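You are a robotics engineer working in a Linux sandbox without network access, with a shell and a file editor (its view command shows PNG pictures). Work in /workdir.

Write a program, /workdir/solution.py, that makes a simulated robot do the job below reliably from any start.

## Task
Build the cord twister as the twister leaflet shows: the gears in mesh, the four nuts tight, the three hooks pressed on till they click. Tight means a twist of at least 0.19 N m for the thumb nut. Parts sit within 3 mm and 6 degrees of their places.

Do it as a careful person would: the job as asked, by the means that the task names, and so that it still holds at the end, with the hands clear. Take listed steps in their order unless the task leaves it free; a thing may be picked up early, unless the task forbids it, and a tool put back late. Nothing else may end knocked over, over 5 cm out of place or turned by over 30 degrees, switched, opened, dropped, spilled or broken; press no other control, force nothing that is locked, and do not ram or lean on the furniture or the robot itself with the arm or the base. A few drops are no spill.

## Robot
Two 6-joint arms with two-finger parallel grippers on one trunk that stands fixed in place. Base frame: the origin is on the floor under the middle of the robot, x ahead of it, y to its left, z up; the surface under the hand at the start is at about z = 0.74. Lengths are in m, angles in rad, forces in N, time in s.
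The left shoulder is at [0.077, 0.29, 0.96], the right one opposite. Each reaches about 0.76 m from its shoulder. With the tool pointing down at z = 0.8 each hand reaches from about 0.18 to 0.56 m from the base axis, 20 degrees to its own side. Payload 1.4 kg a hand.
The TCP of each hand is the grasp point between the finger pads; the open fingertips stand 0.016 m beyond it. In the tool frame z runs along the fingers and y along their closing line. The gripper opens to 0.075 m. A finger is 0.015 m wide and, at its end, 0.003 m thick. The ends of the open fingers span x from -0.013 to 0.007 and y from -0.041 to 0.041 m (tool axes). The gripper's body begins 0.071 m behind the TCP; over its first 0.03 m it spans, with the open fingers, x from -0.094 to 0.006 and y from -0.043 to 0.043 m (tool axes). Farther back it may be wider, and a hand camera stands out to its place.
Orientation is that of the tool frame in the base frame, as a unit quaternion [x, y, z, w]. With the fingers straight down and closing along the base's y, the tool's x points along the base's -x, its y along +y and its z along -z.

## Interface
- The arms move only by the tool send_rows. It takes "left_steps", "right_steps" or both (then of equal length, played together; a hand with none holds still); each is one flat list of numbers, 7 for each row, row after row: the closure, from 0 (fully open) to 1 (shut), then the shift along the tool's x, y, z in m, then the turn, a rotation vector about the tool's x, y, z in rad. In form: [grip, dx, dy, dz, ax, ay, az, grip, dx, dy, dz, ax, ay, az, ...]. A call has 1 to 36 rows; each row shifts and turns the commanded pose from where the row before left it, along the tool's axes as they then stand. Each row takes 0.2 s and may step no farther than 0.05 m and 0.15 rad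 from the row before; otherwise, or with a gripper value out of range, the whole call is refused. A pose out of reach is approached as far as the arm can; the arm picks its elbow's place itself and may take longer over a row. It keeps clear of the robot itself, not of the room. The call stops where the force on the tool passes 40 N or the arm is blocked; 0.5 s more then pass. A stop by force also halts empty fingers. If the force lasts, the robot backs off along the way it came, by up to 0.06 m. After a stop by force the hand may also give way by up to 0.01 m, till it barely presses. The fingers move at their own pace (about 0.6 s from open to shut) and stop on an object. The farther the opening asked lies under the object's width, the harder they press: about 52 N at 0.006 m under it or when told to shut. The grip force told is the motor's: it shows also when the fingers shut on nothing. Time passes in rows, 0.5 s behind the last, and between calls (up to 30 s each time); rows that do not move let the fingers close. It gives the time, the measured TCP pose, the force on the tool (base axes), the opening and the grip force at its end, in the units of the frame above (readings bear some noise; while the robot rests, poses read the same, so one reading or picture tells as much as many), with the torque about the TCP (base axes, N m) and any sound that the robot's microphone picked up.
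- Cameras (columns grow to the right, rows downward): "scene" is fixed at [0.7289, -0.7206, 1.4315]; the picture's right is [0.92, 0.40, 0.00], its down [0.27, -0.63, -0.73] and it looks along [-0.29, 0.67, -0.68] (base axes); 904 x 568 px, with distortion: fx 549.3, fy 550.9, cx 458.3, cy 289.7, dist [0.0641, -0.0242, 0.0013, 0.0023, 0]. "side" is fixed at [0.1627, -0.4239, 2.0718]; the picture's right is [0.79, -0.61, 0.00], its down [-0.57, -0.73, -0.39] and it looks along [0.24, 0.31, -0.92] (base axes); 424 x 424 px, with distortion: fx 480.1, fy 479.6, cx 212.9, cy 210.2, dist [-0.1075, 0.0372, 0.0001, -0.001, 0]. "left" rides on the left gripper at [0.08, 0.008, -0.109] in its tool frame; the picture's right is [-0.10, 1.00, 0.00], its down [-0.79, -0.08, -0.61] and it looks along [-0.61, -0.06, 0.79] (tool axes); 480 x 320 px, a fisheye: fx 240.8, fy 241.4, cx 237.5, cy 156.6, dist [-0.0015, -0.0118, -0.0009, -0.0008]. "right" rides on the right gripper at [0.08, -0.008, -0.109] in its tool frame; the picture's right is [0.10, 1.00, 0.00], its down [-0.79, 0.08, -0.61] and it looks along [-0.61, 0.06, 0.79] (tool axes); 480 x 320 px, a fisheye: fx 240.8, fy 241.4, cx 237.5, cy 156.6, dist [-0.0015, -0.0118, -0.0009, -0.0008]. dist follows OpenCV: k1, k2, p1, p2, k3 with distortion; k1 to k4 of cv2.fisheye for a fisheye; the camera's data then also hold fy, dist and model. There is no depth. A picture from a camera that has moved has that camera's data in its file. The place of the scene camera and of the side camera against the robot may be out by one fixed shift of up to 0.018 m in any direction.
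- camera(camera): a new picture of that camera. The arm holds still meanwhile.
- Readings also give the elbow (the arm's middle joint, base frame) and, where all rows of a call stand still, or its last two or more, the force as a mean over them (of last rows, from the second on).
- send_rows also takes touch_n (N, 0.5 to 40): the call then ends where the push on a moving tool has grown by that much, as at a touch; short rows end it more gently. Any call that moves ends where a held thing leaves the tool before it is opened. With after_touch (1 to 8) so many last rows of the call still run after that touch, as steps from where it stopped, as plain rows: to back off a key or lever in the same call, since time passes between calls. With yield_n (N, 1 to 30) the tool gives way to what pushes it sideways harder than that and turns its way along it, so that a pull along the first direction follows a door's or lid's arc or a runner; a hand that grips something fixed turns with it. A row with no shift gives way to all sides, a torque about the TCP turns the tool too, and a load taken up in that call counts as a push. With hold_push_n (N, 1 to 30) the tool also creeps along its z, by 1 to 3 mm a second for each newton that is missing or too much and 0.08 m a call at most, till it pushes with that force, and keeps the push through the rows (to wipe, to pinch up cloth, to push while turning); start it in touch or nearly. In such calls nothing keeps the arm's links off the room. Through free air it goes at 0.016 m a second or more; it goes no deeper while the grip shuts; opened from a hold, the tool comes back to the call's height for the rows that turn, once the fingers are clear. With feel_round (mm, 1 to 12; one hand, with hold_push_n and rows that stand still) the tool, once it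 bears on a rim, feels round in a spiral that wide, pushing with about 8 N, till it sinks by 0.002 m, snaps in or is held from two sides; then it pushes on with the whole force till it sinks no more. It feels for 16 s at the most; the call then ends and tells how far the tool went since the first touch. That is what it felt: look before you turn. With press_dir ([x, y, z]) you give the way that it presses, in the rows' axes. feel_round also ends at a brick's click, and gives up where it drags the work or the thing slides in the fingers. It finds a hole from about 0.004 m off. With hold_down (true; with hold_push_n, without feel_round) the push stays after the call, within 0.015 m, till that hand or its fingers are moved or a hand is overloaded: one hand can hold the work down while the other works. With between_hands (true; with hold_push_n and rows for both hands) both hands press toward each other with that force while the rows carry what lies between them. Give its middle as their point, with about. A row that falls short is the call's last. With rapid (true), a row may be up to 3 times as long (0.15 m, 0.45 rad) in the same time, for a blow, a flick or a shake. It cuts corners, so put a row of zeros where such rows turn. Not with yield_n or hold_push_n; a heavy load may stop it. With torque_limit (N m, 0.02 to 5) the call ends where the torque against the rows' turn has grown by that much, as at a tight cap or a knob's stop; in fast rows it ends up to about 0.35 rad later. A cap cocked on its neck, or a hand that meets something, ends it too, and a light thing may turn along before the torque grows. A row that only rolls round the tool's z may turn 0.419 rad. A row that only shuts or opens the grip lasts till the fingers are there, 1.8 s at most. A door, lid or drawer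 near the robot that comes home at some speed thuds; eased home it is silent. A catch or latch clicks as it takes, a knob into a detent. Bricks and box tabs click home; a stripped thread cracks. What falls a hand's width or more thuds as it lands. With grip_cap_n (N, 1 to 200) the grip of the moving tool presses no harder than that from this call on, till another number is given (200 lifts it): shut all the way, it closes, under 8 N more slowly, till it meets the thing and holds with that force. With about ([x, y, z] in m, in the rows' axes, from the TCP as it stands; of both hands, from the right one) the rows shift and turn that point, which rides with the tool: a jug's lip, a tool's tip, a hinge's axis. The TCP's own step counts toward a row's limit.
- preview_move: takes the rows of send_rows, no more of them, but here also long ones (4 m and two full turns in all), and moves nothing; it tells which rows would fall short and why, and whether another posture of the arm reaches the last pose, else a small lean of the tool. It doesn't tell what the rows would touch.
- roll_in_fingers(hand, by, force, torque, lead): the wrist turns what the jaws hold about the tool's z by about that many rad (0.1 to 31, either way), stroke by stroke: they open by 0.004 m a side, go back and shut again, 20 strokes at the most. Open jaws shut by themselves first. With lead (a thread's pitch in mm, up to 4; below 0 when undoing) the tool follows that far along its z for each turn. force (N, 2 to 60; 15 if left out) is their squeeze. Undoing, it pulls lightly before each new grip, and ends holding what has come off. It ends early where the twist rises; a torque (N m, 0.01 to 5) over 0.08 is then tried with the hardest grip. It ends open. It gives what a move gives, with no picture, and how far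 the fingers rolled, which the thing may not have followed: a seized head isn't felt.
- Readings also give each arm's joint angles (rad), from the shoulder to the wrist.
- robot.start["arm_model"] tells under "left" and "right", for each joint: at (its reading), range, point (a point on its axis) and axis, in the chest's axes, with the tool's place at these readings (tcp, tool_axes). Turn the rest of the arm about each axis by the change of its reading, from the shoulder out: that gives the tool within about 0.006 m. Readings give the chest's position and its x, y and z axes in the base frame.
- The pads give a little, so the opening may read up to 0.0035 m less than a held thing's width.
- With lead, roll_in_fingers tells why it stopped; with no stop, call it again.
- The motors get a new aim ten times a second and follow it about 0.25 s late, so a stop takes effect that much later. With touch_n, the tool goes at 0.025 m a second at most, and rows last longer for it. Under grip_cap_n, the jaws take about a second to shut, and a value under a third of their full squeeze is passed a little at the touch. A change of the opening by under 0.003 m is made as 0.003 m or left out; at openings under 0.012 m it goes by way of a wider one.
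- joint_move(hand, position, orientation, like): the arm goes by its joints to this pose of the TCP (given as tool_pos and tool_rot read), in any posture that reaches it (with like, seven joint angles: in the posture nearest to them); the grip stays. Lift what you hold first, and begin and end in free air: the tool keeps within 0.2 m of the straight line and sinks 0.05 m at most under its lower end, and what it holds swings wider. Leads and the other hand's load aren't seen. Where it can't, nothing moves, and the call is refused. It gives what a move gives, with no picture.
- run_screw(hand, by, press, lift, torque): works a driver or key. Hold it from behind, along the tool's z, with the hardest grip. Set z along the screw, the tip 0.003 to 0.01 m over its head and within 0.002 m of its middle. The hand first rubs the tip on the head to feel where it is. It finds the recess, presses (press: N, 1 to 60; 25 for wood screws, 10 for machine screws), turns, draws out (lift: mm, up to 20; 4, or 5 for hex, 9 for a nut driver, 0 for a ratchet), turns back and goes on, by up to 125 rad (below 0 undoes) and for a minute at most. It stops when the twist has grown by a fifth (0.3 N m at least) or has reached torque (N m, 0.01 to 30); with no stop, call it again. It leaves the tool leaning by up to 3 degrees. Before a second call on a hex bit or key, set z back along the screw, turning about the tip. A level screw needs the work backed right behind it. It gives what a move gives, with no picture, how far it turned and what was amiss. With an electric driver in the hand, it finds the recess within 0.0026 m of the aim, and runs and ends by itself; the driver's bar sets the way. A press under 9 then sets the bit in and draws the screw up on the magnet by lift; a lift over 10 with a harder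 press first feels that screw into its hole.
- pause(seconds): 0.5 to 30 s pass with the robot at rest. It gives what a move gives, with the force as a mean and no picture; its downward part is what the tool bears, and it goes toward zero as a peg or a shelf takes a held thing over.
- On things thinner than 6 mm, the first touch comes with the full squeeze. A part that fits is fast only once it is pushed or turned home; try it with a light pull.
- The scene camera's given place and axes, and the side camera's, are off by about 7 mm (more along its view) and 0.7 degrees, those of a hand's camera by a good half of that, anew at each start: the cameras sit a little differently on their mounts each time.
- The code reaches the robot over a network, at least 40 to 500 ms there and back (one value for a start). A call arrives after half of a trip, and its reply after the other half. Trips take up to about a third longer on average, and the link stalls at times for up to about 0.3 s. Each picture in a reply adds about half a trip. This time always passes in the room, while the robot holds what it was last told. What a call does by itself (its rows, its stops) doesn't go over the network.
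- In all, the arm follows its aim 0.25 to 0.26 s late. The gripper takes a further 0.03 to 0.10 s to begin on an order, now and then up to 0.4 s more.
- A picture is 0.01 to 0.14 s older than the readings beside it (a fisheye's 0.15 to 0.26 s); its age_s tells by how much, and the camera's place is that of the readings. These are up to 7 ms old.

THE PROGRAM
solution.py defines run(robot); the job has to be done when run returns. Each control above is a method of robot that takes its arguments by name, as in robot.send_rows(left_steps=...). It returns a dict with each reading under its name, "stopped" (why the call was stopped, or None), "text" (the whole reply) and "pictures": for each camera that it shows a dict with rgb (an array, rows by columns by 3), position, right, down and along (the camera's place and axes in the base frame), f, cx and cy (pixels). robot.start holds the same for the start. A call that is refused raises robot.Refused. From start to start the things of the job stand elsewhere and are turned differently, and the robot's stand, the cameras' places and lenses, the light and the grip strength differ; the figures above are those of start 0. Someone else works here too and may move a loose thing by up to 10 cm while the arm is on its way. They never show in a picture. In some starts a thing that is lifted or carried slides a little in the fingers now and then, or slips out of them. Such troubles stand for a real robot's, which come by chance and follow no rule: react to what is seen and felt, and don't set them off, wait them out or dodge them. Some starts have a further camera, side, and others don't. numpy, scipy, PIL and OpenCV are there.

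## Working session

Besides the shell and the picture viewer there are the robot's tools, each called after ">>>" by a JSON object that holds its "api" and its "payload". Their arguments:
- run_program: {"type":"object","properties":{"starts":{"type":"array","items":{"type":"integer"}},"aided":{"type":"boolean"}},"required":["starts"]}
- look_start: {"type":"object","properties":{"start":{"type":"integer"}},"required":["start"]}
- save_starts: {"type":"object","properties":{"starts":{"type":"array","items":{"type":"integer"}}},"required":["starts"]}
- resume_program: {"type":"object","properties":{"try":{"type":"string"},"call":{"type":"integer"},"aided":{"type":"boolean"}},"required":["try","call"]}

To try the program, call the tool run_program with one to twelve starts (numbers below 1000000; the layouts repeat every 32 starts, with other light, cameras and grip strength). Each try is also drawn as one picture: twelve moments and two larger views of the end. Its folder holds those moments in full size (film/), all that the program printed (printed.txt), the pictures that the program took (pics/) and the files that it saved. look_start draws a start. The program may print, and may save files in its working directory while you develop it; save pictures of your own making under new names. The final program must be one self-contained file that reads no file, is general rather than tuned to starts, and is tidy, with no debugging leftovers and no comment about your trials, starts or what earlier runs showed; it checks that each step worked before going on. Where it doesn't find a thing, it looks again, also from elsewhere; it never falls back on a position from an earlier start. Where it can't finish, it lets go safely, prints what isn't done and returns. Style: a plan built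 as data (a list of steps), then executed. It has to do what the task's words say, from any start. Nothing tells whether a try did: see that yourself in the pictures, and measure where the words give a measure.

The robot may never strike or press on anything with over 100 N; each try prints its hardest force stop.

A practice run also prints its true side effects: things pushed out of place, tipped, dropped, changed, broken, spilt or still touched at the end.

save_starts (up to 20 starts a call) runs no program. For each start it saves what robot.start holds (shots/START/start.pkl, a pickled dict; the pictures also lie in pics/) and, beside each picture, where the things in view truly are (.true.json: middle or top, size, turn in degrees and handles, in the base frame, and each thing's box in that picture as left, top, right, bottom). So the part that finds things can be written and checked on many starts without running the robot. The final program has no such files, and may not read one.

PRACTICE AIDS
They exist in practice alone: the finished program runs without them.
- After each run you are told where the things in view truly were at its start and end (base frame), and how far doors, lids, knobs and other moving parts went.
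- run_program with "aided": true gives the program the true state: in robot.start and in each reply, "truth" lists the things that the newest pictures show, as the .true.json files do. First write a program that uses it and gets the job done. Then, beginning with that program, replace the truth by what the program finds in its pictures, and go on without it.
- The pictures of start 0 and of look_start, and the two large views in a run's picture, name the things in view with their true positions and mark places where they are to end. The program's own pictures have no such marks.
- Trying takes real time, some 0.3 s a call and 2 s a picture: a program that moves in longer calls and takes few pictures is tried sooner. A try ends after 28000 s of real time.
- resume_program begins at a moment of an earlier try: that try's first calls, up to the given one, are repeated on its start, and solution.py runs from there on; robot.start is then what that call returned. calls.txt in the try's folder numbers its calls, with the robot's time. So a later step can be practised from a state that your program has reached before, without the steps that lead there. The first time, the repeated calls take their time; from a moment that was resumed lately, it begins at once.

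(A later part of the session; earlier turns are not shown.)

```bash
cd /workdir; cat runs/044_start123/printed.txt; wc -l runs/044_start123/calls.txt; ls runs/044_start123/pics | wc -l; cat src/o_build.py
```

```text
tighten nut 2: the right hand was stopped: stopped in row 9 (right hand): the held thing left the tool; the commanded pose is now the measured one
tighten nut 2: the fingers closed to 0 mm on the nut
tighten nut 2: the fingers closed to 0 mm on the nut
tighten nut 2: a thumb nut is nowhere to be seen
tighten nut 2: a thumb nut is nowhere to be seen
tighten nut 2: a thumb nut is nowhere to be seen
tighten nut 2: a thumb nut is nowhere to be seen
tighten nut 2: a thumb nut is nowhere to be seen
Not done: tighten nut 2, set nut 3 on, tighten nut 3, set nut 4 on, tighten nut 4, press hook 1 on, press hook 2 on, press hook 3 on
1418 runs/044_start123/calls.txt
870


# ---------------------------------------------------------------- assembly

class Seat:
    """Where a part belongs, in mm: its origin in the base's axes, how far above that it meets its mate, and how much
    of that way is screwed."""

    def __init__(self, kind, x, y, z, depth, thread=0):
        self.kind, self.place, self.depth, self.thread = kind, np.array([x, y, z]) * MM, depth * MM, thread * MM


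# The offsets (mm), along and across the camera's line of sight, at which a part is tried on its mate. Under a push
# the soft wrist lets it creep away from the camera, so most of them lie on the near side.
TAPS = [(-0.3, 0), (-0.3, 0), (-1.3, 0), (0.8, 0), (-2.4, 0), (-1, 1.2), (-1, -1.2), (2.2, 0), (-3.5, 0)]
# Heights over the seat (mm) down to which the hand needs room, each with a cost. A spacer may be let go early, and
# the hand sags when it presses a hook on.
LEEWAYS = {SLEEVE: [(0, 0), (12, 0.4)], STRAND_HOOK: [(-3, 0), (0, 4)]}
# By how many mm a nut seems nearer than it is to the camera of a hand that leans by 45 degrees.
NUT_BIAS = 1.4
TIGHT = 0.28
# The grips (N) at which the fingers slip on a nut before its thread can come to harm.
RUNNING_GRIP, FINAL_GRIP = 30, 45
STROKE_GAP, STROKE_LIFT, STROKE_STEP = 14 * MM, 2.5 * MM, 0.22
BRISK = dict(rapid=True, twist=0.3)


class Builder(Fetcher):
    """Fits the parts to their seats."""

    def fitted(self, kind):
        return [part for part in self.parts if part.kind is kind and part.seat]

    def sight_base(self, shot):
        """The base as this shot places it; once the cover is on and hides it, by way of the cover."""
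        mark, held = (self.fitted(LID) or [self.base])[0], [body for hand in self.hands for body in hand.held()]
        guess = Body(mark.shape, mark.frame, spread(1.5 * MM, 0.3 * DEG))
        body, score, _ = track(guess, shot, self.others(mark) + held)
        if score < LEAST_FIT or np.linalg.norm(body.middle - mark.middle) > (12 if score > 0.65 else 4.5) * MM:
            body = guess
        return Body(BASE, body.frame @ inverse(mark.frame) @ self.base.frame, body.doubt)

    def seat_frame(self, seat, base):
        """The frame of a seated part; a small gear is turned so that its teeth fall between the drive gear's."""
        spin = 0.0
        if seat.kind is PINION:
            side, drive = heading(seat.place), heading((inverse(self.base.frame) @ self.fitted(DRIVE)[0].frame)[:3, 0])
            spin = side + np.pi + (side - drive) * DRIVE.teeth / PINION.teeth + np.pi / PINION.teeth
        return base @ pose(about("z", spin), seat.place)

    def gauge(self, part, seat, shot, high):
        """Whether the shot shows the part on the seat's axis, less than high above the seat. If so, notes its pose."""
        base = self.sight_base(shot)
        spin, teeth = heading((inverse(self.base.frame) @ part.frame)[:3, 0]), part.kind.teeth
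        twists = np.array([0, -1, 1]) * 2 * np.pi / (3 * teeth) if teeth > 1 else [0]
        doubt = spread(np.array([0.4, 0.4, 2.5]) * MM, np.array([0.7, 0.7, 4]) * DEG) + base.doubt
        guesses = [Body(part.shape, base.frame @ pose(about("z", spin + twist), seat.place + rise * MM * UP), doubt)
                   for rise in (0, 5, 10) for twist in twists]
        body, score, _ = max((track(guess, shot, self.others(part)) for guess in guesses), key=lambda found: found[1])
        local = inverse(base.frame) @ body.frame
        height = local[2, 3] - seat.place[2]
        if score < LEAST_FIT or not -2.5 * MM < height < high + 2.2 * MM:
            return False
        place = seat.place + np.clip(height, 0, seat.thread) * UP
        part.frame = self.base.frame @ pose(about("z", heading(local[:3, 0])), place)
        part.seat, part.unsure = seat, False
        return True

    def is_seated(self, part, seat, shots, high):
        """Gauges the part in the shots, and in further ones before it says no."""
        for count in range(3):
            if len(shots) == count:
                distance = 0.11 + 1.5 * max(part.shape.radius, 0.04)
                shots.append(self.look_at(part.middle, distance, unlike=shots, skip=[part]))
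            if self.gauge(part, seat, shots[-1], high):
                return True
        return False

    def moves_for(self, parts, goals):
        """Next moves that take the parts toward the goals, with their costs and parts. It stops at a good one.

        A hand that leans back has its camera right above its load, from where a hook hides its shaft.
        """
        options = []
        for regrasp, good_enough in ((False, 3), (True, 7)):
            for part in parts:
                dislikes = 5 * (part.kind is STRAND_HOOK) * (part.kind.slants < -12 * DEG)
                move = plan_move(self.hands, part, goals, self.free_spots(part) if regrasp else [],
                                 lambda hand: self.obstacles(hand, [part]), dislikes)
                options += [(move.cost, part, move)] if move else []
                if move and move.cost < good_enough:
                    break
            if any(cost < good_enough + 2 for cost, _, _ in options):
                break
        return options

    def choose(self, seat):
        """The part that is easiest to bring to the seat, and its next move; no move if it had to be pushed first.

        A part that has come to lie on the base is in the way, and goes first. If none can be had, it may be that a mark
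        on the bench was taken for a part, so the bench is searched for one more.
        """
        kind = seat.kind
        goal = shifted(self.seat_frame(seat, self.base.frame), seat.thread * UP)
        goals = [(shifted(goal, rise * MM * UP), cost) for rise, cost in LEEWAYS.get(kind, [(0, 0)])]
        loose = sorted((part for part in self.parts if part.kind is kind and not part.seat),
                       key=lambda part: np.linalg.norm(part.middle - goal[:3, 3]))
        strays = [part for part in loose if Body(TWISTER, self.base.frame).distance(part.middle[None])[0] < 5 * MM]
        for parts in (strays, loose):
            options = self.moves_for(parts, goals)
            awkward = all(cost > 12 for cost, _, _ in options)
            if awkward and any(self.push(part, plan_push(self, part)) for part in parts):
                return None, None
            if options:
                return min(options, key=lambda option: option[0])[1:]
        self.search(kind, self.sweep(self.on_bench(SWEEP, -30), 75), more=1)
        raise Trouble(f"no hand can bring a {kind.name} to its place")

    def fit(self, seat):
        """Brings a part to the seat, by way of pushes and free spots if need be."""
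        middle = apply(self.seat_frame(seat, self.base.frame), seat.kind.shape.middle)
        for part in self.parts:
            upright = part.frame[2, 2] > 0.9 or seat.kind.flips
            if part.kind is seat.kind and upright and np.linalg.norm(part.middle - middle) < 12 * MM:
                if part.seat or seat.kind is not STRAND_HOOK and self.is_seated(part, seat, [], seat.thread):
                    return
        for _ in range(12):
            part, move = self.choose(seat)
            if move and self.advance(part, move):
                return self.insert(move, seat)
        raise Trouble(f"the {seat.kind.name} does not come to lie so that it can be fitted")

    def gather(self, seat):
        """Fetches the shaded parts, as far as that can be done now. seat is that of the drive gear, which may rake."""
        self.fit(seat)
        for _ in range(24):
            jobs = sorted(self.shaded(), key=lambda job: job[1].cost if job[1] else np.inf)
            if jobs and is_easy(jobs[0][1]):
                self.relocate(*jobs[0])
            elif not any(self.shove(part, seat) for part, _ in jobs):
                if not jobs or jobs[0][1] is None:
                    return
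                self.relocate(*jobs[0])

    def shove(self, part, seat):
        """Pushes the part with a finger, or rakes the shaded parts with the drive gear. Tells whether it could."""
        push, gear = plan_push(self, part), self.fitted(DRIVE)[0]
        move = plan_rake(self, part, gear, 1.5 * push.worth + 2 * MM)
        if move is None:
            return self.push(part, push)
        gear.seat = None
        self.advance(gear, move)
        move.hand.raking = True
        for _ in range(12):
            if not any(self.push(part, plan_push(self, part)) for part, grip in self.shaded() if not is_easy(grip)):
                break
        move.hand.raking = False
        self.insert(move, seat)
        return True

    def sight_seat(self, seat, shot):
        """The base as this shot places it at the seat; for a hook, that is by the end of its shaft."""
        base = self.sight_base(shot).frame
        if seat.kind is STRAND_HOOK:
            doubt = spread(np.array([1, 1, 0.4]) * MM, 0.1 * DEG)
            shaft = Body(SHAFT_END, base @ pose(place=seat.place * [1, 1, 0]), doubt)
            screens = self.fitted(LID) + [body for hand in self.hands for body in hand.held()]
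            found, score, share = track(shaft, shot, screens)
            if score > GOOD_FIT and share > 0.7:
                return shifted(base, found.middle - shaft.middle)
        return base

    def cross_check(self, hand, seat, base, shot):
        """Corrects the held part's pose by the partner's shot. base is where the hand's own camera has the base."""
        load = hand.load
        shot.blockers.append(Body(hand_shape(hand.width), hand.frame))
        shot.tool = shot.blockers[-1].frame = self.sight_seat(seat, shot) @ inverse(base) @ hand.frame
        depth = np.r_[3 * MM * unit(load.middle - hand.mount[:3, 3]), 0, 0, 0]
        load.doubt = load.doubt + np.outer(depth, depth) + spread(0.3 * MM + 0.015 * load.shape.radius, 0.7 * DEG)
        self.inspect(hand, shot)

    def line_up(self, hand, seat, tool, height, watched):
        """Holds the part at the height above the seat, on its axis. Gives the tool pose that would seat it.

        One camera hardly tells how far away things are; if the part is watched, the partner's looks on from the side.
        """
        kind = seat.kind
        for _ in range(4):
            shot = hand.look()
            self.inspect(hand, shot)
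            if kind is PINION:
                self.gauge(self.fitted(DRIVE)[0], self.fitted(DRIVE)[0].seat, shot, 0)
            base = self.sight_seat(seat, shot)
            if watched:
                self.cross_check(hand, seat, base, self.partner(hand).look())
            tool = carried(tool, tool @ hand.load.frame, self.seat_frame(seat, base), kind.teeth * kind.meshes)
            self.check_room(hand, shifted(tool, min(seat.depth, 12 * MM) * UP))
            miss = difference(shifted(tool, height * UP), hand.frame)
            hand.settle(shifted(tool, height * UP), 1.5 * MM, 2)
            if np.linalg.norm(miss[:3]) < 5 * MM and np.linalg.norm(miss[3:]) < 2 * DEG:
                break
        return tool

    def watch(self, hand, seat):
        """Brings the partner's camera to look at the seat from the side. Tells whether it got there."""
        target = apply(self.base.frame, seat.place + (seat.depth + 6 * MM) * UP)
        eye = apply(hand.frame, hand.mount[:3, 3])
        try:
            self.travel(*self.viewpoint(target, 0.19 + seat.kind.shape.radius, 40, [eye], 75), rest=3)
        except Trouble:
            return False
        return True

    def check_room(self, hand, tool):
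        if hand.margin(tool) < 0 or clearance(hand.balls(hand.width), tool[None], self.obstacles(hand))[0] < -2 * MM:
            raise Trouble(f"the {hand.part.kind.name} sits askew in the fingers")

    def insert(self, move, seat):
        hand, part, kind = move.hand, move.hand.part, seat.kind
        if move.goal[2, 2] < 0:
            hand.load.frame = flipped(hand.load.frame, kind)
        goal = self.seat_frame(seat, self.base.frame)
        tool = carried(move.put, move.put @ hand.load.frame, goal, kind.teeth * kind.meshes)
        self.check_room(hand, shifted(tool, min(seat.depth, 12 * MM) * UP))
        self.travel(hand, shifted(tool, (seat.depth + 12 * MM) * UP), rest=3)
        rest = max(move.goal[2, 3] - goal[2, 3], 0) if move.goal[2, 2] > 0 else 12 * MM
        watched, binds = False, 0
        for count, (along, across) in enumerate(TAPS):
            if count == (kind is not LID):
                watched = self.watch(hand, seat)
            tool = self.line_up(hand, seat, tool, seat.depth + 11 * MM, watched)
            hand.exit = hand.aim
            sight = about("z", heading(goal[:3, 3] - apply(tool, hand.mount[:3, 3])))
            along -= (kind is THUMB_NUT) * NUT_BIAS * 2 * tool[2, 0] * tool[2, 2]
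            tap = shifted(tool, sight @ [along, across, 0] * MM)
            if self.enter(hand, shifted(tap, seat.depth * UP)):
                if self.click_on(hand, tool) if kind is STRAND_HOOK else self.slide_on(hand, seat, tap, rest):
                    break
                binds += 1
            hand.withdraw()
            if binds == 3:
                raise Trouble(f"the {kind.name} binds before it is down")
        else:
            raise Trouble(f"the {kind.name} does not go into its place")
        self.let_go(hand, move.put_way)
        if not self.is_seated(part, seat, [hand.look()], seat.thread) and not hand.clicked:
            raise Trouble(f"the {kind.name} is not in its place")
        part.seat, part.unsure = seat, False
        hand.tried.pop()

    def enter(self, hand, rim):
        """Lowers the part onto its mate, which it meets at the tool pose rim. Tells whether it sinks in."""
        floor = rim[2, 3] - 4.5 * MM
        if not hand.lower(floor, line=shifted(rim, 1.5 * MM * UP)):
            return True
        hand.press((5, 8, 11), floor, 3 * MM)
        if hand.frame[2, 3] > floor and hand.drift(rim) > 4 * MM:
            return False
        if hand.part.kind is PINION and hand.lower(floor):
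            self.jiggle(hand, 0, 12 * DEG)
        return not hand.lower(floor)

    def slide_on(self, hand, seat, tool, rest):
        """Lowers the part along its mate to the height rest over the seat. Tells whether it may be let go.

        It also may if it binds only when it is well on its mate, since it then slides home by itself.
        """
        floor, slack = tool[2, 3] + rest, (2 if seat.thread else 3.5) * MM
        for reach in (0, 1, 1.7, 2.5):
            if reach:
                self.jiggle(hand, reach * MM, 5 * DEG * reach * (seat.kind is PINION))
            if not hand.lower(floor + 10 * MM, 7 * MM):
                hand.lower(floor - 3 * MM)
            if hand.drift(tool) > 5 * MM or hand.frame[2, 3] < floor + slack:
                break
        if hand.drift(tool) > 5 * MM or hand.frame[2, 3] > max(floor + slack, tool[2, 3] + seat.depth - 15 * MM):
            return False
        hand.ease()
        return True

    def jiggle(self, hand, reach, twist):
        """Moves the held part round in a small circle and turns it to and fro, without easing off."""
        aim, centre = hand.aim, (hand.frame @ hand.load.frame)[:3, 3]
        hand.go([shifted(swung(aim, centre, twist * np.sin(angle) * UP), reach * np.r_[np.cos(angle), np.sin(angle), 0])
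                 for angle in np.linspace(0, 2 * np.pi, 13)] + [aim], rest=2)

    def click_on(self, hand, tool):
        """Presses the hook on with a growing force. Tells whether it clicked."""
        hand.lower(tool[2, 3] + 2 * MM)
        hand.press(range(6, 31, 2), tool[2, 3] - 12 * MM, 6 * MM)
        return hand.clicked

    def plan_strokes(self, nut):
        """The hand, its grasp of the nut and the headings between which it can turn that the farthest."""
        yaws = np.radians(np.arange(180, -181, -5))
        frames = pose(about("z", yaws), apply(self.base.frame, nut.seat.place + STROKE_LIFT * UP))
        options = []
        for hand in self.hands:
            for grasp, flaw in zip(THUMB_NUT.grasps, THUMB_NUT.flaws):
                if grasp[2, 2] < -0.3 and grasp[2, 0] < 0.3:
                    free = np.all([hand.margin(shifted(frames @ grasp, z * MM * UP)) > 0.05 for z in (0, 25)], 0)
                    options.append((stroke_cost(yaws[longest_run(free)], grasp, flaw), hand, grasp, flaw, free))
        best = (np.inf,)
        for cost, hand, grasp, flaw, free in sorted(options, key=lambda option: option[0]):
            if cost >= best[0]:
                break
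            balls, bodies = hand.balls(THUMB_NUT.widths[0] + STROKE_GAP), self.obstacles(hand, [nut])
            free[free] = clearance(balls, frames[free] @ grasp, bodies) > 4 * MM
            span = yaws[longest_run(free)]
            span = span[max(0, (len(span) - 25) // 2):][:25]
            cost = stroke_cost(span, grasp, flaw) + hand.staleness(frames[np.isin(yaws, span[:1])] @ grasp).sum()
            best = min(best, (cost, hand, grasp, span), key=lambda option: option[0])
        if np.isinf(best[0]):
            raise Trouble("no hand can turn the nut")
        return best[1], best[2], best[3][0], best[3][-1]

    def tighten(self, seat):
        """Runs the nut down stroke by stroke, and then turns it slowly till it is tight."""
        self.fit(seat)
        nut = next(part for part in self.parts if part.seat is seat)
        hand, grasp, first, last = self.plan_strokes(nut)
        width, centre = THUMB_NUT.widths[0], apply(self.base.frame, seat.place + STROKE_LIFT * UP)
        wide = width + STROKE_GAP

        def tools(start, end):
            yaws = np.linspace(start, end, 2 + int(abs(end - start) / STROKE_STEP))[1:]
            return list(pose(about("z", yaws), centre) @ grasp)

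        def twist():
            return hand.torque[2] + np.cross(hand.frame[:3, 3] - centre, hand.force)[2]

        def take_anew(yaw, squeeze):
            frames = [hand.aim] + tools(yaw, first) + tools(first, first) * 2
            hand.go(frames, gaps=[wide] * (len(frames) - 1) + [0], grip_cap_n=squeeze, **BRISK)
            hand.exit = shifted(hand.aim, 30 * MM * UP)
            if abs(hand.width + 1.5 * MM - width) > 3 * MM:
                nut.seat, nut.unsure = None, True
                raise Trouble(f"the fingers closed to {hand.width / MM:.0f} mm on the nut")

        def swing(start, end, **options):
            """Turns the nut. Gives the heading that it got to, and whether it was stopped."""
            stopped = hand.play(tools(start, end), rest=2, **options)
            yaw = start + wrap(heading((hand.frame @ inverse(grasp))[:3, 0]) - start)
            hand.exit = shifted(hand.aim, 30 * MM * UP)
            return yaw, stopped

        def comes_tight():
            for yaw in np.arange(first - 5 * DEG, max(last, first - 61 * DEG), -5 * DEG):
                swing(yaw, yaw)
                firm.append(twist() > TIGHT)
                if sum(firm[-2:]) == 2 or sum(firm) > 3:
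                    return yaw, True
            return yaw, False

        hand.gap, yaw, firm = wide, first, []
        hand.tried += tools(yaw, yaw)
        shot = self.look_from(hand, shifted(tools(yaw, yaw)[0], 25 * MM * UP))
        centre = apply(self.sight_base(shot).frame, seat.place + STROKE_LIFT * UP)
        hand.exit = hand.aim
        hand.go(tools(yaw, yaw), stride=8 * MM)
        for _ in range(int(9 * 2 * np.pi / (first - last)) + 4):
            take_anew(yaw, RUNNING_GRIP)
            yaw, stopped = swing(first, last, torque_limit=0.2, **BRISK)
            if stopped or twist() > 0.6 * TIGHT:
                take_anew(yaw, FINAL_GRIP)
                yaw, tight = comes_tight()
                if tight:
                    break
        else:
            raise Trouble("the nut does not come tight")
        hand.set_gap(wide, rest=1, grip_cap_n=200)
        hand.withdraw()
        if not self.is_seated(nut, seat, [hand.look()], 0):
            raise Trouble("the nut binds before it is down")
        hand.tried.pop()


def longest_run(flags):
    """The slice of the longest run of true flags."""
    edges = np.flatnonzero(np.diff(np.r_[0, flags, 0])).reshape(-1, 2)
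    return slice(*max(edges, key=lambda run: run[1] - run[0], default=(0, 0)))


def stroke_cost(yaws, grasp, flaw):
    if len(yaws) < 5:
        return np.inf
    return 2.1 / min(yaws[0] - yaws[-1], 2.1) + 2 * (1 + grasp[2, 2]) + 2 * flaw
```

```bash
cd /workdir && cat src/z_plan.py; grep -n "left the tool" runs/044_start123/calls.txt | cut -c1-200; head -5 runs/044_start123/calls.txt | cut -c1-300
```

```text
# ---------------------------------------------------------------- the plan

# How often a step is tried, and the time after which none is tried again.
ATTEMPTS, TIME_LIMIT = 8, 7200


def make_plan():
    """The steps in the leaflet's order, each as its name, the Builder's method and that method's arguments."""
    centre, shafts, studs = Seat(DRIVE, 0, 0, -21.8, 34), list(enumerate(BUSHES[1:], 1)), list(enumerate(STUDS, 1))
    plan = [("find the base", Builder.find_station),
            ("find the parts", Builder.take_stock),
            ("set the drive gear in", Builder.fit, centre),
            ("fetch the parts from behind the base", Builder.gather, centre)]
    plan += [(f"mesh small gear {n}", Builder.fit, Seat(PINION, x, y, 0.5, 11.7)) for n, (x, y) in shafts]
    plan += [(f"slide spacer {n} on", Builder.fit, Seat(SLEEVE, x, y, 0, STUD_TOP)) for n, (x, y) in studs]
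    plan += [("put the cover on", Builder.fit, Seat(LID, 0, 0, 35.5, 18.8))]
    for n, (x, y) in studs:
        seat = Seat(THUMB_NUT, x, y, 39.7, 14.6, thread=6.2)
        plan += [(f"set nut {n} on", Builder.fit, seat), (f"tighten nut {n}", Builder.tighten, seat)]
    plan += [(f"press hook {n} on", Builder.fit, Seat(STRAND_HOOK, x, y, 43.5, 9.5)) for n, (x, y) in shafts]
    return plan


def carry_out(builder, name, action, *arguments):
    """Does one step; after any trouble it frees the hands, looks anew and tries again. Tells whether it is done."""
    for attempt in range(ATTEMPTS):
        try:
            if attempt and builder.parts:
                builder.regain(afresh=attempt % 3 == 0)
            action(builder, *arguments)
            return True
        except (Trouble, builder.robot.Refused, np.linalg.LinAlgError) as trouble:
            print(f"{name}: {trouble}")
        if attempt and max(hand.reply["time"] for hand in builder.hands) > TIME_LIMIT:
            break
    return False


def clear_hands(builder):
    builder.free_hands()
    builder.travel(builder.hands[0], builder.rest_pose(builder.hands[0]))


def run(robot):
    builder, plan = Builder(robot), make_plan()
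    while plan and carry_out(builder, *plan[0]):
        plan.pop(0)
    carry_out(builder, "clear the hands", clear_hands)
    print("Not done: " + ", ".join(step[0] for step in plan) if plan else "The cord twister is built.")
1 0.8 s joint_move
2 1.6 s joint_move
3 3.8 s send_rows
4 5.6 s send_rows
5 5.7 s camera
```

View /workdir/runs/044_start123/film.png

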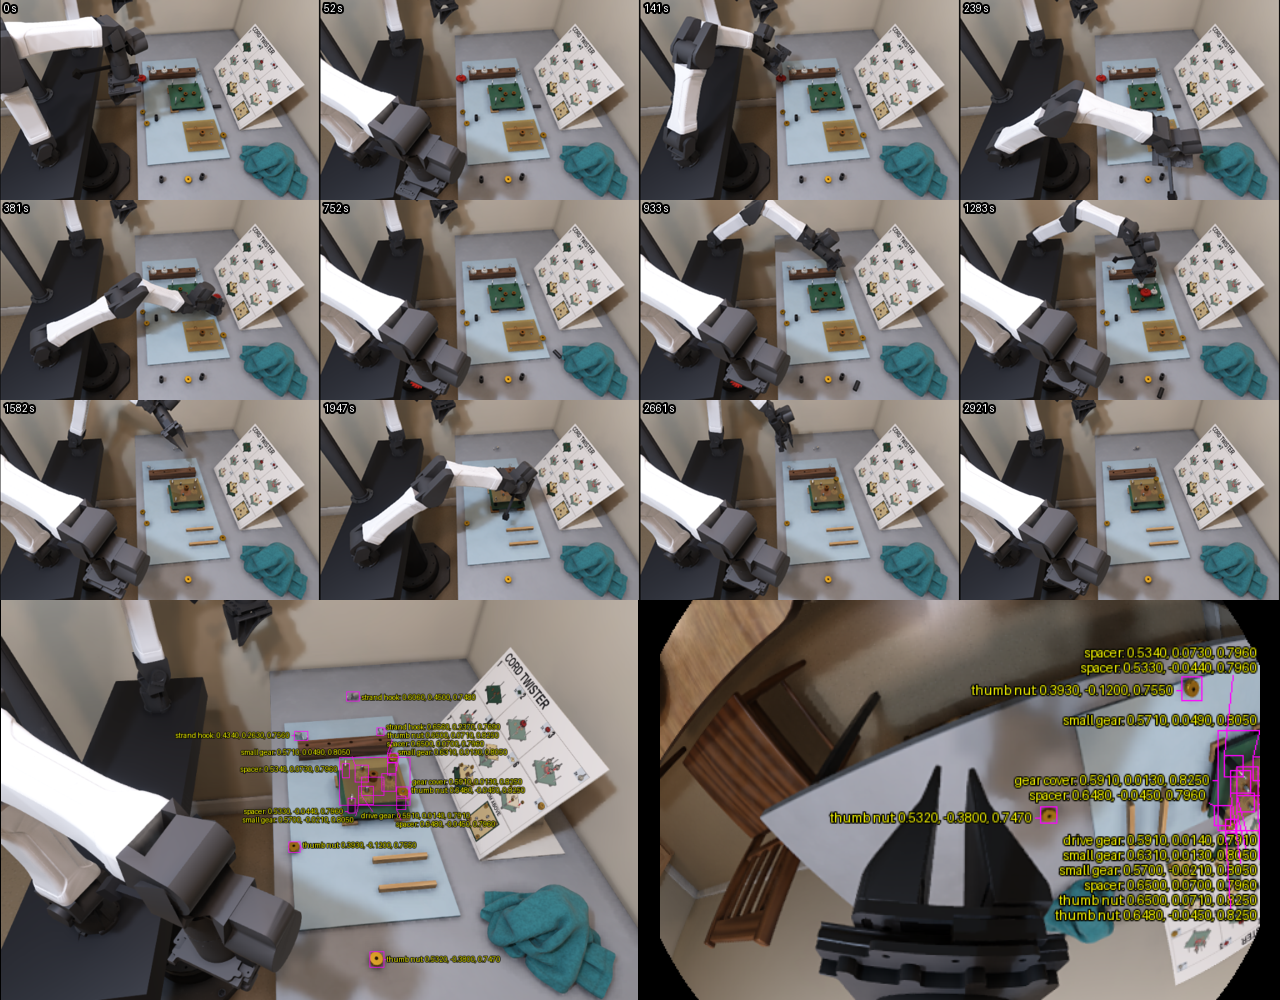

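```bash
cd /workdir && awk '$2>1800 && $2<2330' runs/044_start123/calls.txt | awk '{printf "%s:%s:%s ", $1,$2,substr($4,1,4)}' | fold -w 220; echo; ls runs/044_start123/pics | grep png | tail -230 | tr '\n' ' ' | fold -w 220
```

```text
879:1801.6:send 880:1801.6:came 881:1805.8:send 882:1806.5:join 883:1807.5:send 884:1811.3:send 885:1812.2:join 886:1813.8:send 887:1813.8:came 888:1815.9:send 889:1816.0:came 890:1817.9:send 891:1818.0:came 892:1819.3:s
end 893:1821.3:send 894:1822.6:send 895:1824.8:send 896:1824.9:came 897:1828.0:send 898:1828.1:came 899:1829.5:send 900:1830.7:send 901:1831.9:send 902:1833.1:send 903:1834.3:send 904:1835.5:send 905:1836.7:send 906:1837
.9:send 907:1839.1:send 908:1840.3:send 909:1841.5:send 910:1842.9:send 911:1844.1:send 912:1845.3:send 913:1846.5:send 914:1847.7:send 915:1848.8:send 916:1850.0:send 917:1852.2:send 918:1852.3:came 919:1855.8:send 920:
1855.9:came 921:1857.4:send 922:1859.4:send 923:1862.1:send 924:1865.7:send 925:1867.9:send 926:1871.2:send 927:1873.4:send 928:1876.6:send 929:1878.8:send 930:1882.2:send 931:1884.4:send 932:1887.6:send 933:1889.8:send 
934:1893.9:send 935:1894.9:send 936:1901.5:send 937:1905.8:send 938:1906.6:join 939:1908.0:send 940:1908.0:came 941:1909.4:send 942:1911.4:send 943:1913.4:send 944:1916.6:send 945:1918.6:send 946:1921.7:send 947:1923.8:s
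end 948:1927.0:send 949:1929.0:send 950:1932.1:send 951:1934.1:send 952:1937.1:send 953:1939.1:send 954:1941.9:send 955:1943.9:send 956:1947.1:send 957:1949.1:send 958:1952.3:send 959:1954.3:send 960:1957.5:send 961:1959
.4:send 962:1962.7:send 963:1964.7:send 964:1967.9:send 965:1969.9:send 966:1972.9:send 967:1974.9:send 968:1977.8:send 969:1979.8:send 970:1982.8:send 971:1984.8:send 972:1988.0:send 973:1990.6:send 974:1993.8:send 975:
1995.8:send 976:1998.8:send 977:2000.8:send 978:2004.1:send 979:2006.1:send 980:2009.1:send 981:2011.1:send 982:2014.1:send 983:2016.1:send 984:2019.1:send 985:2021.0:send 986:2024.0:send 987:2026.0:send 988:2029.2:send 
989:2031.2:send 990:2034.3:send 991:2036.3:send 992:2039.3:send 993:2041.3:send 994:2044.3:send 995:2046.3:send 996:2049.5:send 997:2051.5:send 998:2054.5:send 999:2056.4:send 1000:2060.2:send 1001:2062.2:send 1002:2065.
4:send 1003:2067.4:send 1004:2070.6:send 1005:2072.6:send 1006:2075.6:send 1007:2077.6:send 1008:2080.8:send 1009:2082.8:send 1010:2085.9:send 1011:2087.9:send 1012:2091.1:send 1013:2093.1:send 1014:2096.2:send 1015:2098
.6:send 1016:2102.0:send 1017:2103.4:send 1018:2106.0:send 1019:2107.0:send 1020:2109.0:send 1021:2112.9:send 1022:2113.7:join 1023:2115.1:send 1024:2115.2:came 1025:2121.0:send 1026:2121.0:came 1027:2125.5:send 1028:212
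5.6:came 1029:2130.5:send 1030:2130.5:came 1031:2132.0:send 1032:2134.1:send 1033:2135.1:send 1034:2137.5:send 1035:2138.4:send 1036:2140.4:send 1037:2144.6:send 1038:2145.3:join 1039:2146.3:send 1040:2148.8:send 1041:21
48.8:came 1042:2153.1:send 1043:2153.2:came 1044:2155.1:send 1045:2155.2:came 1046:2157.3:send 1047:2157.4:came 1048:2160.8:send 1049:2160.9:came 1050:2163.0:send 1051:2163.1:came 1052:2166.6:send 1053:2166.7:came 1054:2
171.9:send 1055:2176.7:send 1056:2176.8:came 1057:2178.9:send 1058:2179.0:came 1059:2181.5:send 1060:2181.6:came 1061:2184.6:send 1062:2184.7:came 1063:2187.8:send 1064:2187.9:came 1065:2192.4:send 1066:2192.5:came 1067:
2195.6:send 1068:2195.7:came 1069:2202.0:send 1070:2205.5:send 1071:2206.2:join 1072:2207.6:send 1073:2207.7:came 1074:2213.4:send 1075:2213.5:came 1076:2218.7:send 1077:2218.8:came 1078:2221.9:send 1079:2222.0:came 1080
:2227.9:send 1081:2228.0:came 1082:2233.8:send 1083:2233.8:came 1084:2242.8:send 1085:2242.9:came 1086:2249.8:send 1087:2249.9:came 1088:2253.5:send 1089:2253.5:came 1090:2259.9:send 1091:2260.0:came 1092:2268.5:send 109
3:2268.6:came 1094:2272.1:send 1095:2272.2:came 1096:2277.9:send 1097:2278.0:came 1098:2281.1:send 1099:2281.2:came 1100:2286.6:send 1101:2286.7:came 1102:2295.5:send 1103:2298.3:send 1104:2298.4:came 1105:2301.9:send 11
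06:2302.0:came 1107:2307.8:send 1108:2310.2:send 1109:2310.3:came 1110:2314.7:send 1111:2314.7:came 1112:2316.7:send 1113:2316.8:came 1114:2318.9:send 1115:2319.0:came 1116:2322.4:send 1117:2322.4:came 1118:2324.6:send 1
119:2324.7:came 1120:2328.2:send 1121:2328.3:came 
1425_left.png 1427_left.png 1430_left.png 1432_left.png 1435_right.png 1437_right.png 1439_right.png 143_right.png 1441_right.png 1444_left.png 1446_left.png 1448_left.png 1450_left.png 1452_left.png 1454_left.png 1456_l
eft.png 1459_right.png 145_right.png 1461_right.png 1463_right.png 1466_left.png 1468_left.png 1470_left.png 1472_left.png 1474_left.png 1476_left.png 1478_left.png 147_right.png 1480_left.png 1483_right.png 1485_right.p
ng 1487_right.png 1489_right.png 150_right.png 152_right.png 154_right.png 158_left.png 160_left.png 163_left.png 165_left.png 167_left.png 170_left.png 172_left.png 175_left.png 177_left.png 179_left.png 184_left.png 18
6_left.png 210_left.png 214_right.png 216_right.png 218_right.png 224_right.png 226_right.png 233_right.png 235_right.png 239_left.png 244_left.png 246_left.png 249_left.png 251_left.png 253_left.png 255_left.png 257_lef
t.png 259_left.png 261_left.png 268_left.png 270_left.png 273_left.png 275_left.png 277_left.png 279_left.png 281_left.png 283_left.png 285_left.png 288_left.png 290_left.png 293_right.png 300_right.png 302_right.png 304
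_right.png 306_right.png 308_right.png 312_left.png 318_left.png 320_left.png 322_left.png 325_left.png 327_left.png 329_left.png 331_left.png 333_left.png 335_left.png 340_right.png 348_left.png 350_left.png 354_right.p
ng 360_right.png 362_right.png 364_right.png 366_right.png 370_left.png 375_left.png 377_left.png 379_left.png 383_right.png 389_right.png 391_right.png 393_right.png 397_right.png 399_right.png 402_right.png 404_right.p
ng 406_right.png 409_left.png 415_left.png 417_left.png 420_left.png 422_left.png 424_left.png 426_left.png 428_left.png 430_left.png 432_left.png 435_right.png 442_right.png 444_right.png 447_left.png 453_left.png 456_l
eft.png 458_left.png 461_right.png 481_right.png 484_right.png 489_right.png 491_right.png 494_left.png 500_left.png 502_left.png 505_left.png 510_left.png 512_left.png 514_left.png 516_left.png 518_left.png 520_left.png
 522_left.png 524_left.png 526_left.png 529_left.png 535_left.png 537_left.png 539_left.png 541_left.png 546_left.png 549_left.png 551_left.png 557_left.png 559_left.png 561_left.png 563_left.png 569_left.png 571_left.pn
g 574_left.png 576_left.png 578_left.png 580_left.png 586_left.png 588_left.png 605_left.png 607_left.png 609_left.png 611_left.png 616_left.png 618_left.png 634_left.png 636_left.png 638_left.png 640_left.png 645_left.p
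ng 649_left.png 665_left.png 667_left.png 669_left.png 671_left.png 677_left.png 679_left.png 702_left.png 705_right.png 707_right.png 709_right.png 713_right.png 715_right.png 737_right.png 739_right.png 741_right.png 7
43_right.png 747_right.png 749_right.png 771_right.png 773_right.png 775_right.png 777_right.png 781_right.png 784_right.png 807_right.png 809_right.png 811_right.png 813_right.png 817_right.png 822_right.png 823_left.pn
g 826_right.png 827_left.png 843_right.png 847_left.png 849_left.png 851_left.png 857_left.png 859_left.png 877_left.png 879_left.png 944_left.png 951_right.png 953_right.png 955_right.png 960_right.png 962_right.png 983
_right.png 985_right.png 
```

```bash
cd /workdir && cat src/l_finder.py src/m_handle.py
```

```text
# ---------------------------------------------------------------- taking stock

SWEEP = [(-170, 300), (100, 300), (140, 170), (140, 50), (-170, 80), (-170, -80), (140, -50), (140, -170), (20, -330),
         (-170, -320)]
LEAST_FIT, GOOD_FIT = 0.3, 0.43


class Finder(Cell):
    """Finds the loose parts: first their places on a chart of the bench, then their poses from close by."""

    def missing(self, kind):
        known = self.parts + [hand.part for hand in self.hands if hand.part]
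        return max(0, kind.count - sum(part.kind is kind for part in known))

    def beware(self):
        """Keeps the hands above the height that the parts not yet found may have."""
        self.level = HIGH_LEVEL if self.missing(DRIVE) or self.missing(PINION) else LOW_LEVEL

    def on_bench(self, places, z):
        return apply(self.base.frame, np.c_[places, np.full(len(places), z)] * MM)

    def sweep(self, targets, elevation):
        return [self.look_at(target, 0.24, elevation) for target in targets]

    def take_stock(self):
        self.beware()
        self.survey += self.sweep(self.on_bench(SWEEP, -30), 75)
        self.fixtures += Chart(self.base, self.survey, self.others(), 20 * MM).cloth()
        for kind in KINDS:
            homes = self.on_bench(RACK_HOLES, 0) if kind is PINION else []
            self.search(kind, self.survey, homes)
        self.survey = []
        for kind in KINDS:
            self.find_again(kind)

    def find_again(self, kind, place=None):
        """Finds the missing parts of the kind, around the place or else anywhere on the bench."""
        self.beware()
        if place is not None:
            self.search(kind, self.sweep(place + 70 * MM * ring_marks(0, 0, 0, 1)[::3, :3], 70))
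        for elevation, strict in ((75, 1), (55, 0.85)):
            if self.missing(kind):
                self.search(kind, self.sweep(self.on_bench(SWEEP + [(0, 0)], -30), elevation), strict=strict)
        if self.missing(kind):
            raise Trouble(f"a {kind.name} is nowhere to be seen")

    def search(self, kind, shots, homes=(), strict=1, more=0):
        """Examines the homes and what looks like the kind in the shots, till the missing parts and more are found."""
        for home in homes if self.missing(kind) else []:
            self.examine(kind, home)
        wanted = self.missing(kind) + more
        if wanted:
            screens = [body for body in self.fixtures[:1] + self.others() if (kind, body.shape) != (LID, RAILS)]
            chart = Chart(self.base, shots, screens, kind.height)
            for place in chart.places(kind)[:wanted + 5]:
                taken = any(np.linalg.norm(part.middle[:2] - place[:2]) < 16 * MM for part in self.parts)
                if wanted and not taken:
                    wanted -= self.examine(kind, place, strict=strict)

    def supports(self, kind, place):
        """The heights of what a part of the kind may rest on at the place, the likeliest first."""
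        if kind is PINION and np.linalg.norm((self.on_bench(RACK_HOLES, 0) - place)[:, :2], axis=1).min() < 10 * MM:
            return [PLATE_LEVEL - 4 * MM]
        levels = [PLATE_LEVEL + RAILS.high[2]] if kind is LID else []
        for body in self.fixtures + self.parts:
            if body.shape in (TABLE, MAT, RACK, BASE, COVER):
                slab, local = body.shape.corners[0], apply(inverse(body.frame), place)
                if np.all((local > slab.min(0))[:2] & (local < slab.max(0))[:2]):
                    levels.append(body.frame[2, 3] + slab[:, 2].max())
        return sorted(levels or [TABLE_LEVEL], reverse=True)[:1 + (kind is LID)]

    def examine(self, kind, place, last=None, strict=1):
        """Looks at the place from two sides, and notes the part of the kind there. last is a frame it may have."""
        levels = self.supports(kind, place)
        target = np.r_[place[:2], levels[0] + kind.height]
        distance, shots = max(0.16, 0.11 + 1.5 * kind.shape.radius), []
        guesses = [] if last is None else [last]
        for count in (2, 3):
            while len(shots) < count:
                shots.append(self.look_at(target, distance, unlike=shots))
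            found = [follow(kind, Body(kind.shape, frame, spread(4 * MM, 5 * DEG)), shots, self.others())
                     for frame in guesses]
            for level in levels:
                if all(score < kind.proof for _, score in found[len(guesses):]):
                    found.append(identify(kind, np.r_[target[:2], level + kind.height], level, shots, self.others()))
            body, score = likeliest(found, shots, self.others())
            if not 0.6 * LEAST_FIT < score < 1.2 * kind.proof:
                break
            guesses, target = [body.frame], body.middle
        if score < strict * kind.proof:
            return False
        self.parts.append(self.settled(kind, body))
        self.beware()
        return True

    def settled(self, kind, body):
        """The part at the body's pose, laid on what bears it."""
        axis, frame, lean = body.frame[:3, 2], body.frame, 4 * DEG
        tilt = min(np.radians(kind.tilts), key=lambda tilt: abs(tilt - np.arccos(axis[2])))
        if abs(tilt - np.arccos(axis[2])) < min(7 * DEG, 4 * MM / kind.shape.radius):
            flat = np.r_[np.sin(tilt) * unit(axis[:2]), np.cos(tilt)]
            frame, lean = swung(frame, body.middle, align(axis, flat)), 0.7 * DEG
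        skin = apply(frame, kind.shape.skin)
        feet = skin if lean > DEG else [np.r_[apply(frame, kind.core)[:2], skin[:, 2].min()]]
        sink = [min(foot[2] - np.array(self.supports(kind, foot)), key=abs) for foot in feet]
        doubt = spread(np.array([3, 3, 3.5]) * MM, [lean, lean, 3 * DEG]) + spin_doubt(frame, 5 * DEG)
        return Part(kind, shifted(frame, -min(sink) * (abs(min(sink)) < 8 * MM) * UP), doubt)

    def review(self):
        """Finds the parts that may have moved; those that are hard to mistake go first."""
        for part in [part for kind in KINDS for part in self.parts if part.kind is kind and part.unsure]:
            self.parts.remove(part)
            self.beware()
            if not self.examine(part.kind, part.middle, part.frame):
                self.find_again(part.kind, part.middle)


# ---------------------------------------------------------------- picking up and setting down

def carried(tool, old, new, teeth=0):
    """The tool pose that stands to a round part at the frame new as it stood to it at the frame old."""
    rotation = turn(align(old[:3, 2], new[:3, 2]))
    if teeth:
        spin = heading(new[:3, :3].T @ rotation @ old[:3, 0])
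        rotation = turn(-wrap(spin, 2 * np.pi / teeth) * new[:3, 2]) @ rotation
    return pose(rotation, new[:3, 3] - rotation @ old[:3, 3]) @ tool


class Handler(Finder):
    """Picks parts up and sets them down, watching them with the hand cameras."""

    def pick(self, part, move):
        hand, kind = move.hand, part.kind

        def grasp(body):
            tool = carried(move.pick, part.frame, body.frame, kind.teeth * kind.meshes)
            return tool if hand.margin(tool) > 0 else pose(move.pick[:3, :3], tool[:3, 3])

        hand.gap = move.width + SPARE_GAP
        self.travel(hand, shifted(move.pick, HOVER * move.pick_way), rest=3)
        seen, score, _ = track(part, hand.look(), self.others(part))
        if score > LEAST_FIT and np.linalg.norm((seen.middle - part.middle)[:2]) > 8 * MM:
            self.parts[self.parts.index(part)] = self.settled(kind, seen)
            raise Trouble(f"the {kind.name} lies elsewhere than it seemed to")
        part.unsure = True
        if score < LEAST_FIT:
            raise Trouble(f"the {kind.name} is not where it was")
        hand.exit = shifted(grasp(seen), HOVER * move.pick_way)
        for steps in ((33, 26, 19, 14), (9, 4, 0)):
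            hand.go([shifted(grasp(seen), s * MM * move.pick_way) for s in steps], rest=3)
            closer, score, share = track(Body(part.shape, seen.frame, seen.doubt + spread(0.6 * MM, 0.2 * DEG)),
                                         hand.look(), self.others(part))
            if score < 0.6 * LEAST_FIT and share > 0.4:
                raise Trouble(f"the {kind.name} is not between the fingers")
            seen = closer if score > LEAST_FIT else seen
        hand.settle(grasp(seen), 1.2 * MM, 2)
        before = inverse(hand.frame) @ seen.frame
        for squeeze in (7 if move.width > THIN else 200, 200):
            hand.set_gap(0, rest=2, grip_cap_n=squeeze)
        if abs(hand.width + 1.5 * MM - move.width) > 3 * MM:
            found = hand.width
            hand.set_gap(max(move.width, found) + SPARE_GAP)
            raise Trouble(f"the fingers closed to {found / MM:.0f} mm on the {kind.name}")
        self.take(hand, part, before)
        load = hand.balls(hand.width, hand.load)[len(hand.balls(hand.width)):]
        lifts = shifted(hand.aim, np.outer([35, 50, 65], UP) * MM)
        hand.exit = lifts[np.argmax(clearance(load, lifts, self.others()) > 3 * MM)]
        hand.withdraw()
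        self.inspect(hand, hand.look())

    def take(self, hand, part, frame):
        """Notes the part as held. The pads centre it and bring its axis into their plane."""
        axis = frame[:3, 2] * [1, 0, 1]
        nearest = frame[:3, 3] - frame[:3, 2] * (frame[:3, 3] @ frame[:3, 2])
        frame = shifted(swung(frame, nearest, align(frame[:3, 2], axis)), [0, -nearest[1], 0])
        doubt = spread(np.array([0.8, 0.3, 0.8]) * MM, np.array([0.5, 1.5, 0.5]) * DEG)
        hand.load = Body(part.shape, frame, doubt + spin_doubt(frame, (3 if part.kind.teeth else 20) * DEG))
        hand.part, hand.grip, hand.clicked = part, hand.width, False
        self.parts.remove(part)

    def inspect(self, hand, shot):
        """Brings the pose of the held part up to date; it may have slid or turned between the pads."""
        if hand.width < hand.grip - 4 * MM:
            raise Trouble(f"the {hand.part.kind.name} has slipped from the fingers")
        load, view = hand.load, shot.from_tool()
        if hand.part.kind is LID and abs(unit(load.frame[:3, 3] - view.eye) @ load.frame[:3, 2]) < 0.15:
            return
        others = [Body(b.shape, inverse(shot.tool) @ b.frame) for b in self.others()]
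        doubt = load.doubt + spread(np.array([0.3, 0.05, 0.3]) * MM, 0.3 * DEG) + spin_doubt(load.frame, 1.5 * DEG)
        rolls = np.radians([0, -2.5, 2.5, -5, 5] if hand.part.kind is LID else [0])
        found = [track(Body(load.shape, load.frame @ pose(about("z", roll)), doubt), view, others) for roll in rolls]
        best, score, _ = max(found, key=lambda entry: view.evidence(entry[0], others))
        if score < 1.3 * GOOD_FIT:
            spun = doubt + spin_doubt(load.frame, 20 * DEG)
            guesses = [(frame, spun) for frame in spins(load.frame)[4::4] if hand.part.kind is STRAND_HOOK]
            doubt = doubt + spread(np.array([3, 0.1, 3]) * MM, np.array([1, 5, 1]) * DEG)
            guesses += [(swung(best.frame, 5 * MM * UP, [0, angle * DEG, 0]), doubt) for angle in (0, -10, 10, -22, 22)]
            to_beat = 1.2 * view.evidence(best, others) + 3
            for guess in guesses:
                body, slid_score, _ = track(Body(load.shape, *guess), view, others)
                evidence = view.evidence(body, others) * (1 - 0.3 * abs(difference(body.frame, load.frame)[4]))
                if evidence > to_beat:
                    best, score, to_beat = body, slid_score, evidence
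        if score > 0.8 * LEAST_FIT:
            hand.load = best
        if hand.part.kind is THUMB_NUT:
            other_way_up = track(Body(NUT, best.frame @ pose(FLIPPED, 2 * THUMB_NUT.core), doubt), view, others)[0]
            if view.evidence(other_way_up, others) > 1.2 * view.evidence(best, others) + 3.5:
                hand.load = other_way_up
                raise Trouble("the nut is the other way up")

    def let_go(self, hand, way):
        """Opens the fingers and leaves the part along the way."""
        part = hand.part
        part.frame, part.unsure = hand.frame @ hand.load.frame, True
        hand.load, hand.part, hand.raking = None, None, False
        self.parts.append(part)
        hand.exit = shifted(hand.aim, HOVER * way)
        hand.set_gap(hand.grip + 1.5 * MM + SPARE_GAP, rest=1)
        hand.withdraw()

    def set_down(self, hand, tool, way):
        """Lowers the part to where the tool pose has it, till the bench bears it."""
        self.travel(hand, shifted(tool, 14 * MM * UP))
        hand.exit = hand.aim
        hand.lower(tool[2, 3] - 14 * MM)
        hand.ease()
        self.let_go(hand, way)

    def advance(self, part, move):
        """Picks the part up, and sets it down anew unless the move is the last of its chain. Tells whether it is."""
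        hand = move.hand
        hand.tried.append(move.pick)
        self.pick(part, move)
        hand.tried[-1] = move.put
        if not move.final:
            self.set_down(hand, carried(move.put, move.put @ hand.load.frame, move.goal), move.put_way)
            hand.tried.pop()
            self.review()
        return move.final

    def free_spots(self, *skip):
        """Roomy places on the mat: the handiest one for each hand, and for both."""
        x, y = grid(np.arange(-175, 100, 12), np.arange(-290, 291, 12))
        points = self.on_bench(np.c_[x, y], -30)
        room = np.min([body.distance(points + 12 * MM * UP, 0.12) for body in self.others(*skip)], 0)
        strain = np.array([abs(np.linalg.norm((points - hand.arm.root)[:, :2], axis=1) - 0.4) for hand in self.hands])
        costs = [reach / 0.1 + 4 * (1 - room / 0.12) ** 2 + 9 * (room < 35 * MM) for reach in (*strain, strain.max(0))]
        spots = []
        for cost in costs:
            if all(np.linalg.norm(points[cost.argmin()] - spot) > 30 * MM for spot in spots):
                spots.append(points[cost.argmin()])
        return spots

    def put_away(self, hand):
        """Sets the held part down on a free spot, in whatever way the hand can. The cover goes back to its rails."""
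        kind, spots = hand.part.kind, self.free_spots()
        gentle = [frame for spot in spots for frame in resting_frames(kind, spot)[0]]
        turns = about("z", np.radians(np.arange(0, 360, 20))) @ tool_axes(0, np.radians([[0], [25], [50]]))
        attitudes_in_hand = turns.reshape(-1, 3, 3) @ hand.load.frame[:3, :3]
        anyhow = [laid_on(kind.shape, axes, spot) for spot in spots for axes in attitudes_in_hand]
        if kind is LID:
            on_rails = self.base.frame @ pose(place=RAILS.middle * [1, 1, 0] + RAILS.high * UP)
            gentle, anyhow = [hand.part.frame], spins(on_rails)
        for frames in (gentle, anyhow):
            stances = Stances([hand], kind, np.array(frames), inverse(hand.load.frame)[None], np.array([hand.grip]))
            stances.check(np.arange(len(stances.cost)), self.obstacles)
            if np.isfinite(stances.cost).any():
                best = stances.cost.argmin()
                return self.set_down(hand, stances.tools[best], stances.ways[best])
        raise Trouble(f"there is no place to set the {kind.name} down")

    def free_hands(self):
        """Brings both hands into free air with nothing in them."""
        for hand in self.hands:
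            if hand.part and hand.width < hand.grip - 4 * MM:
                self.let_go(hand, UP)
            if not hand.part and hand.gap < MM:
                hand.set_gap(hand.width + STROKE_GAP, grip_cap_n=200)
            hand.withdraw()
            if hand.part:
                self.inspect(hand, hand.look())
                self.put_away(hand)

    def regain(self, afresh=False):
        """Frees the hands and finds every part that is missing or may have moved; afresh, every loose part."""
        self.free_hands()
        if afresh:
            self.parts = [part for part in self.parts if part.seat]
            self.take_stock()
        self.review()
        for kind in KINDS:
            self.find_again(kind)
```

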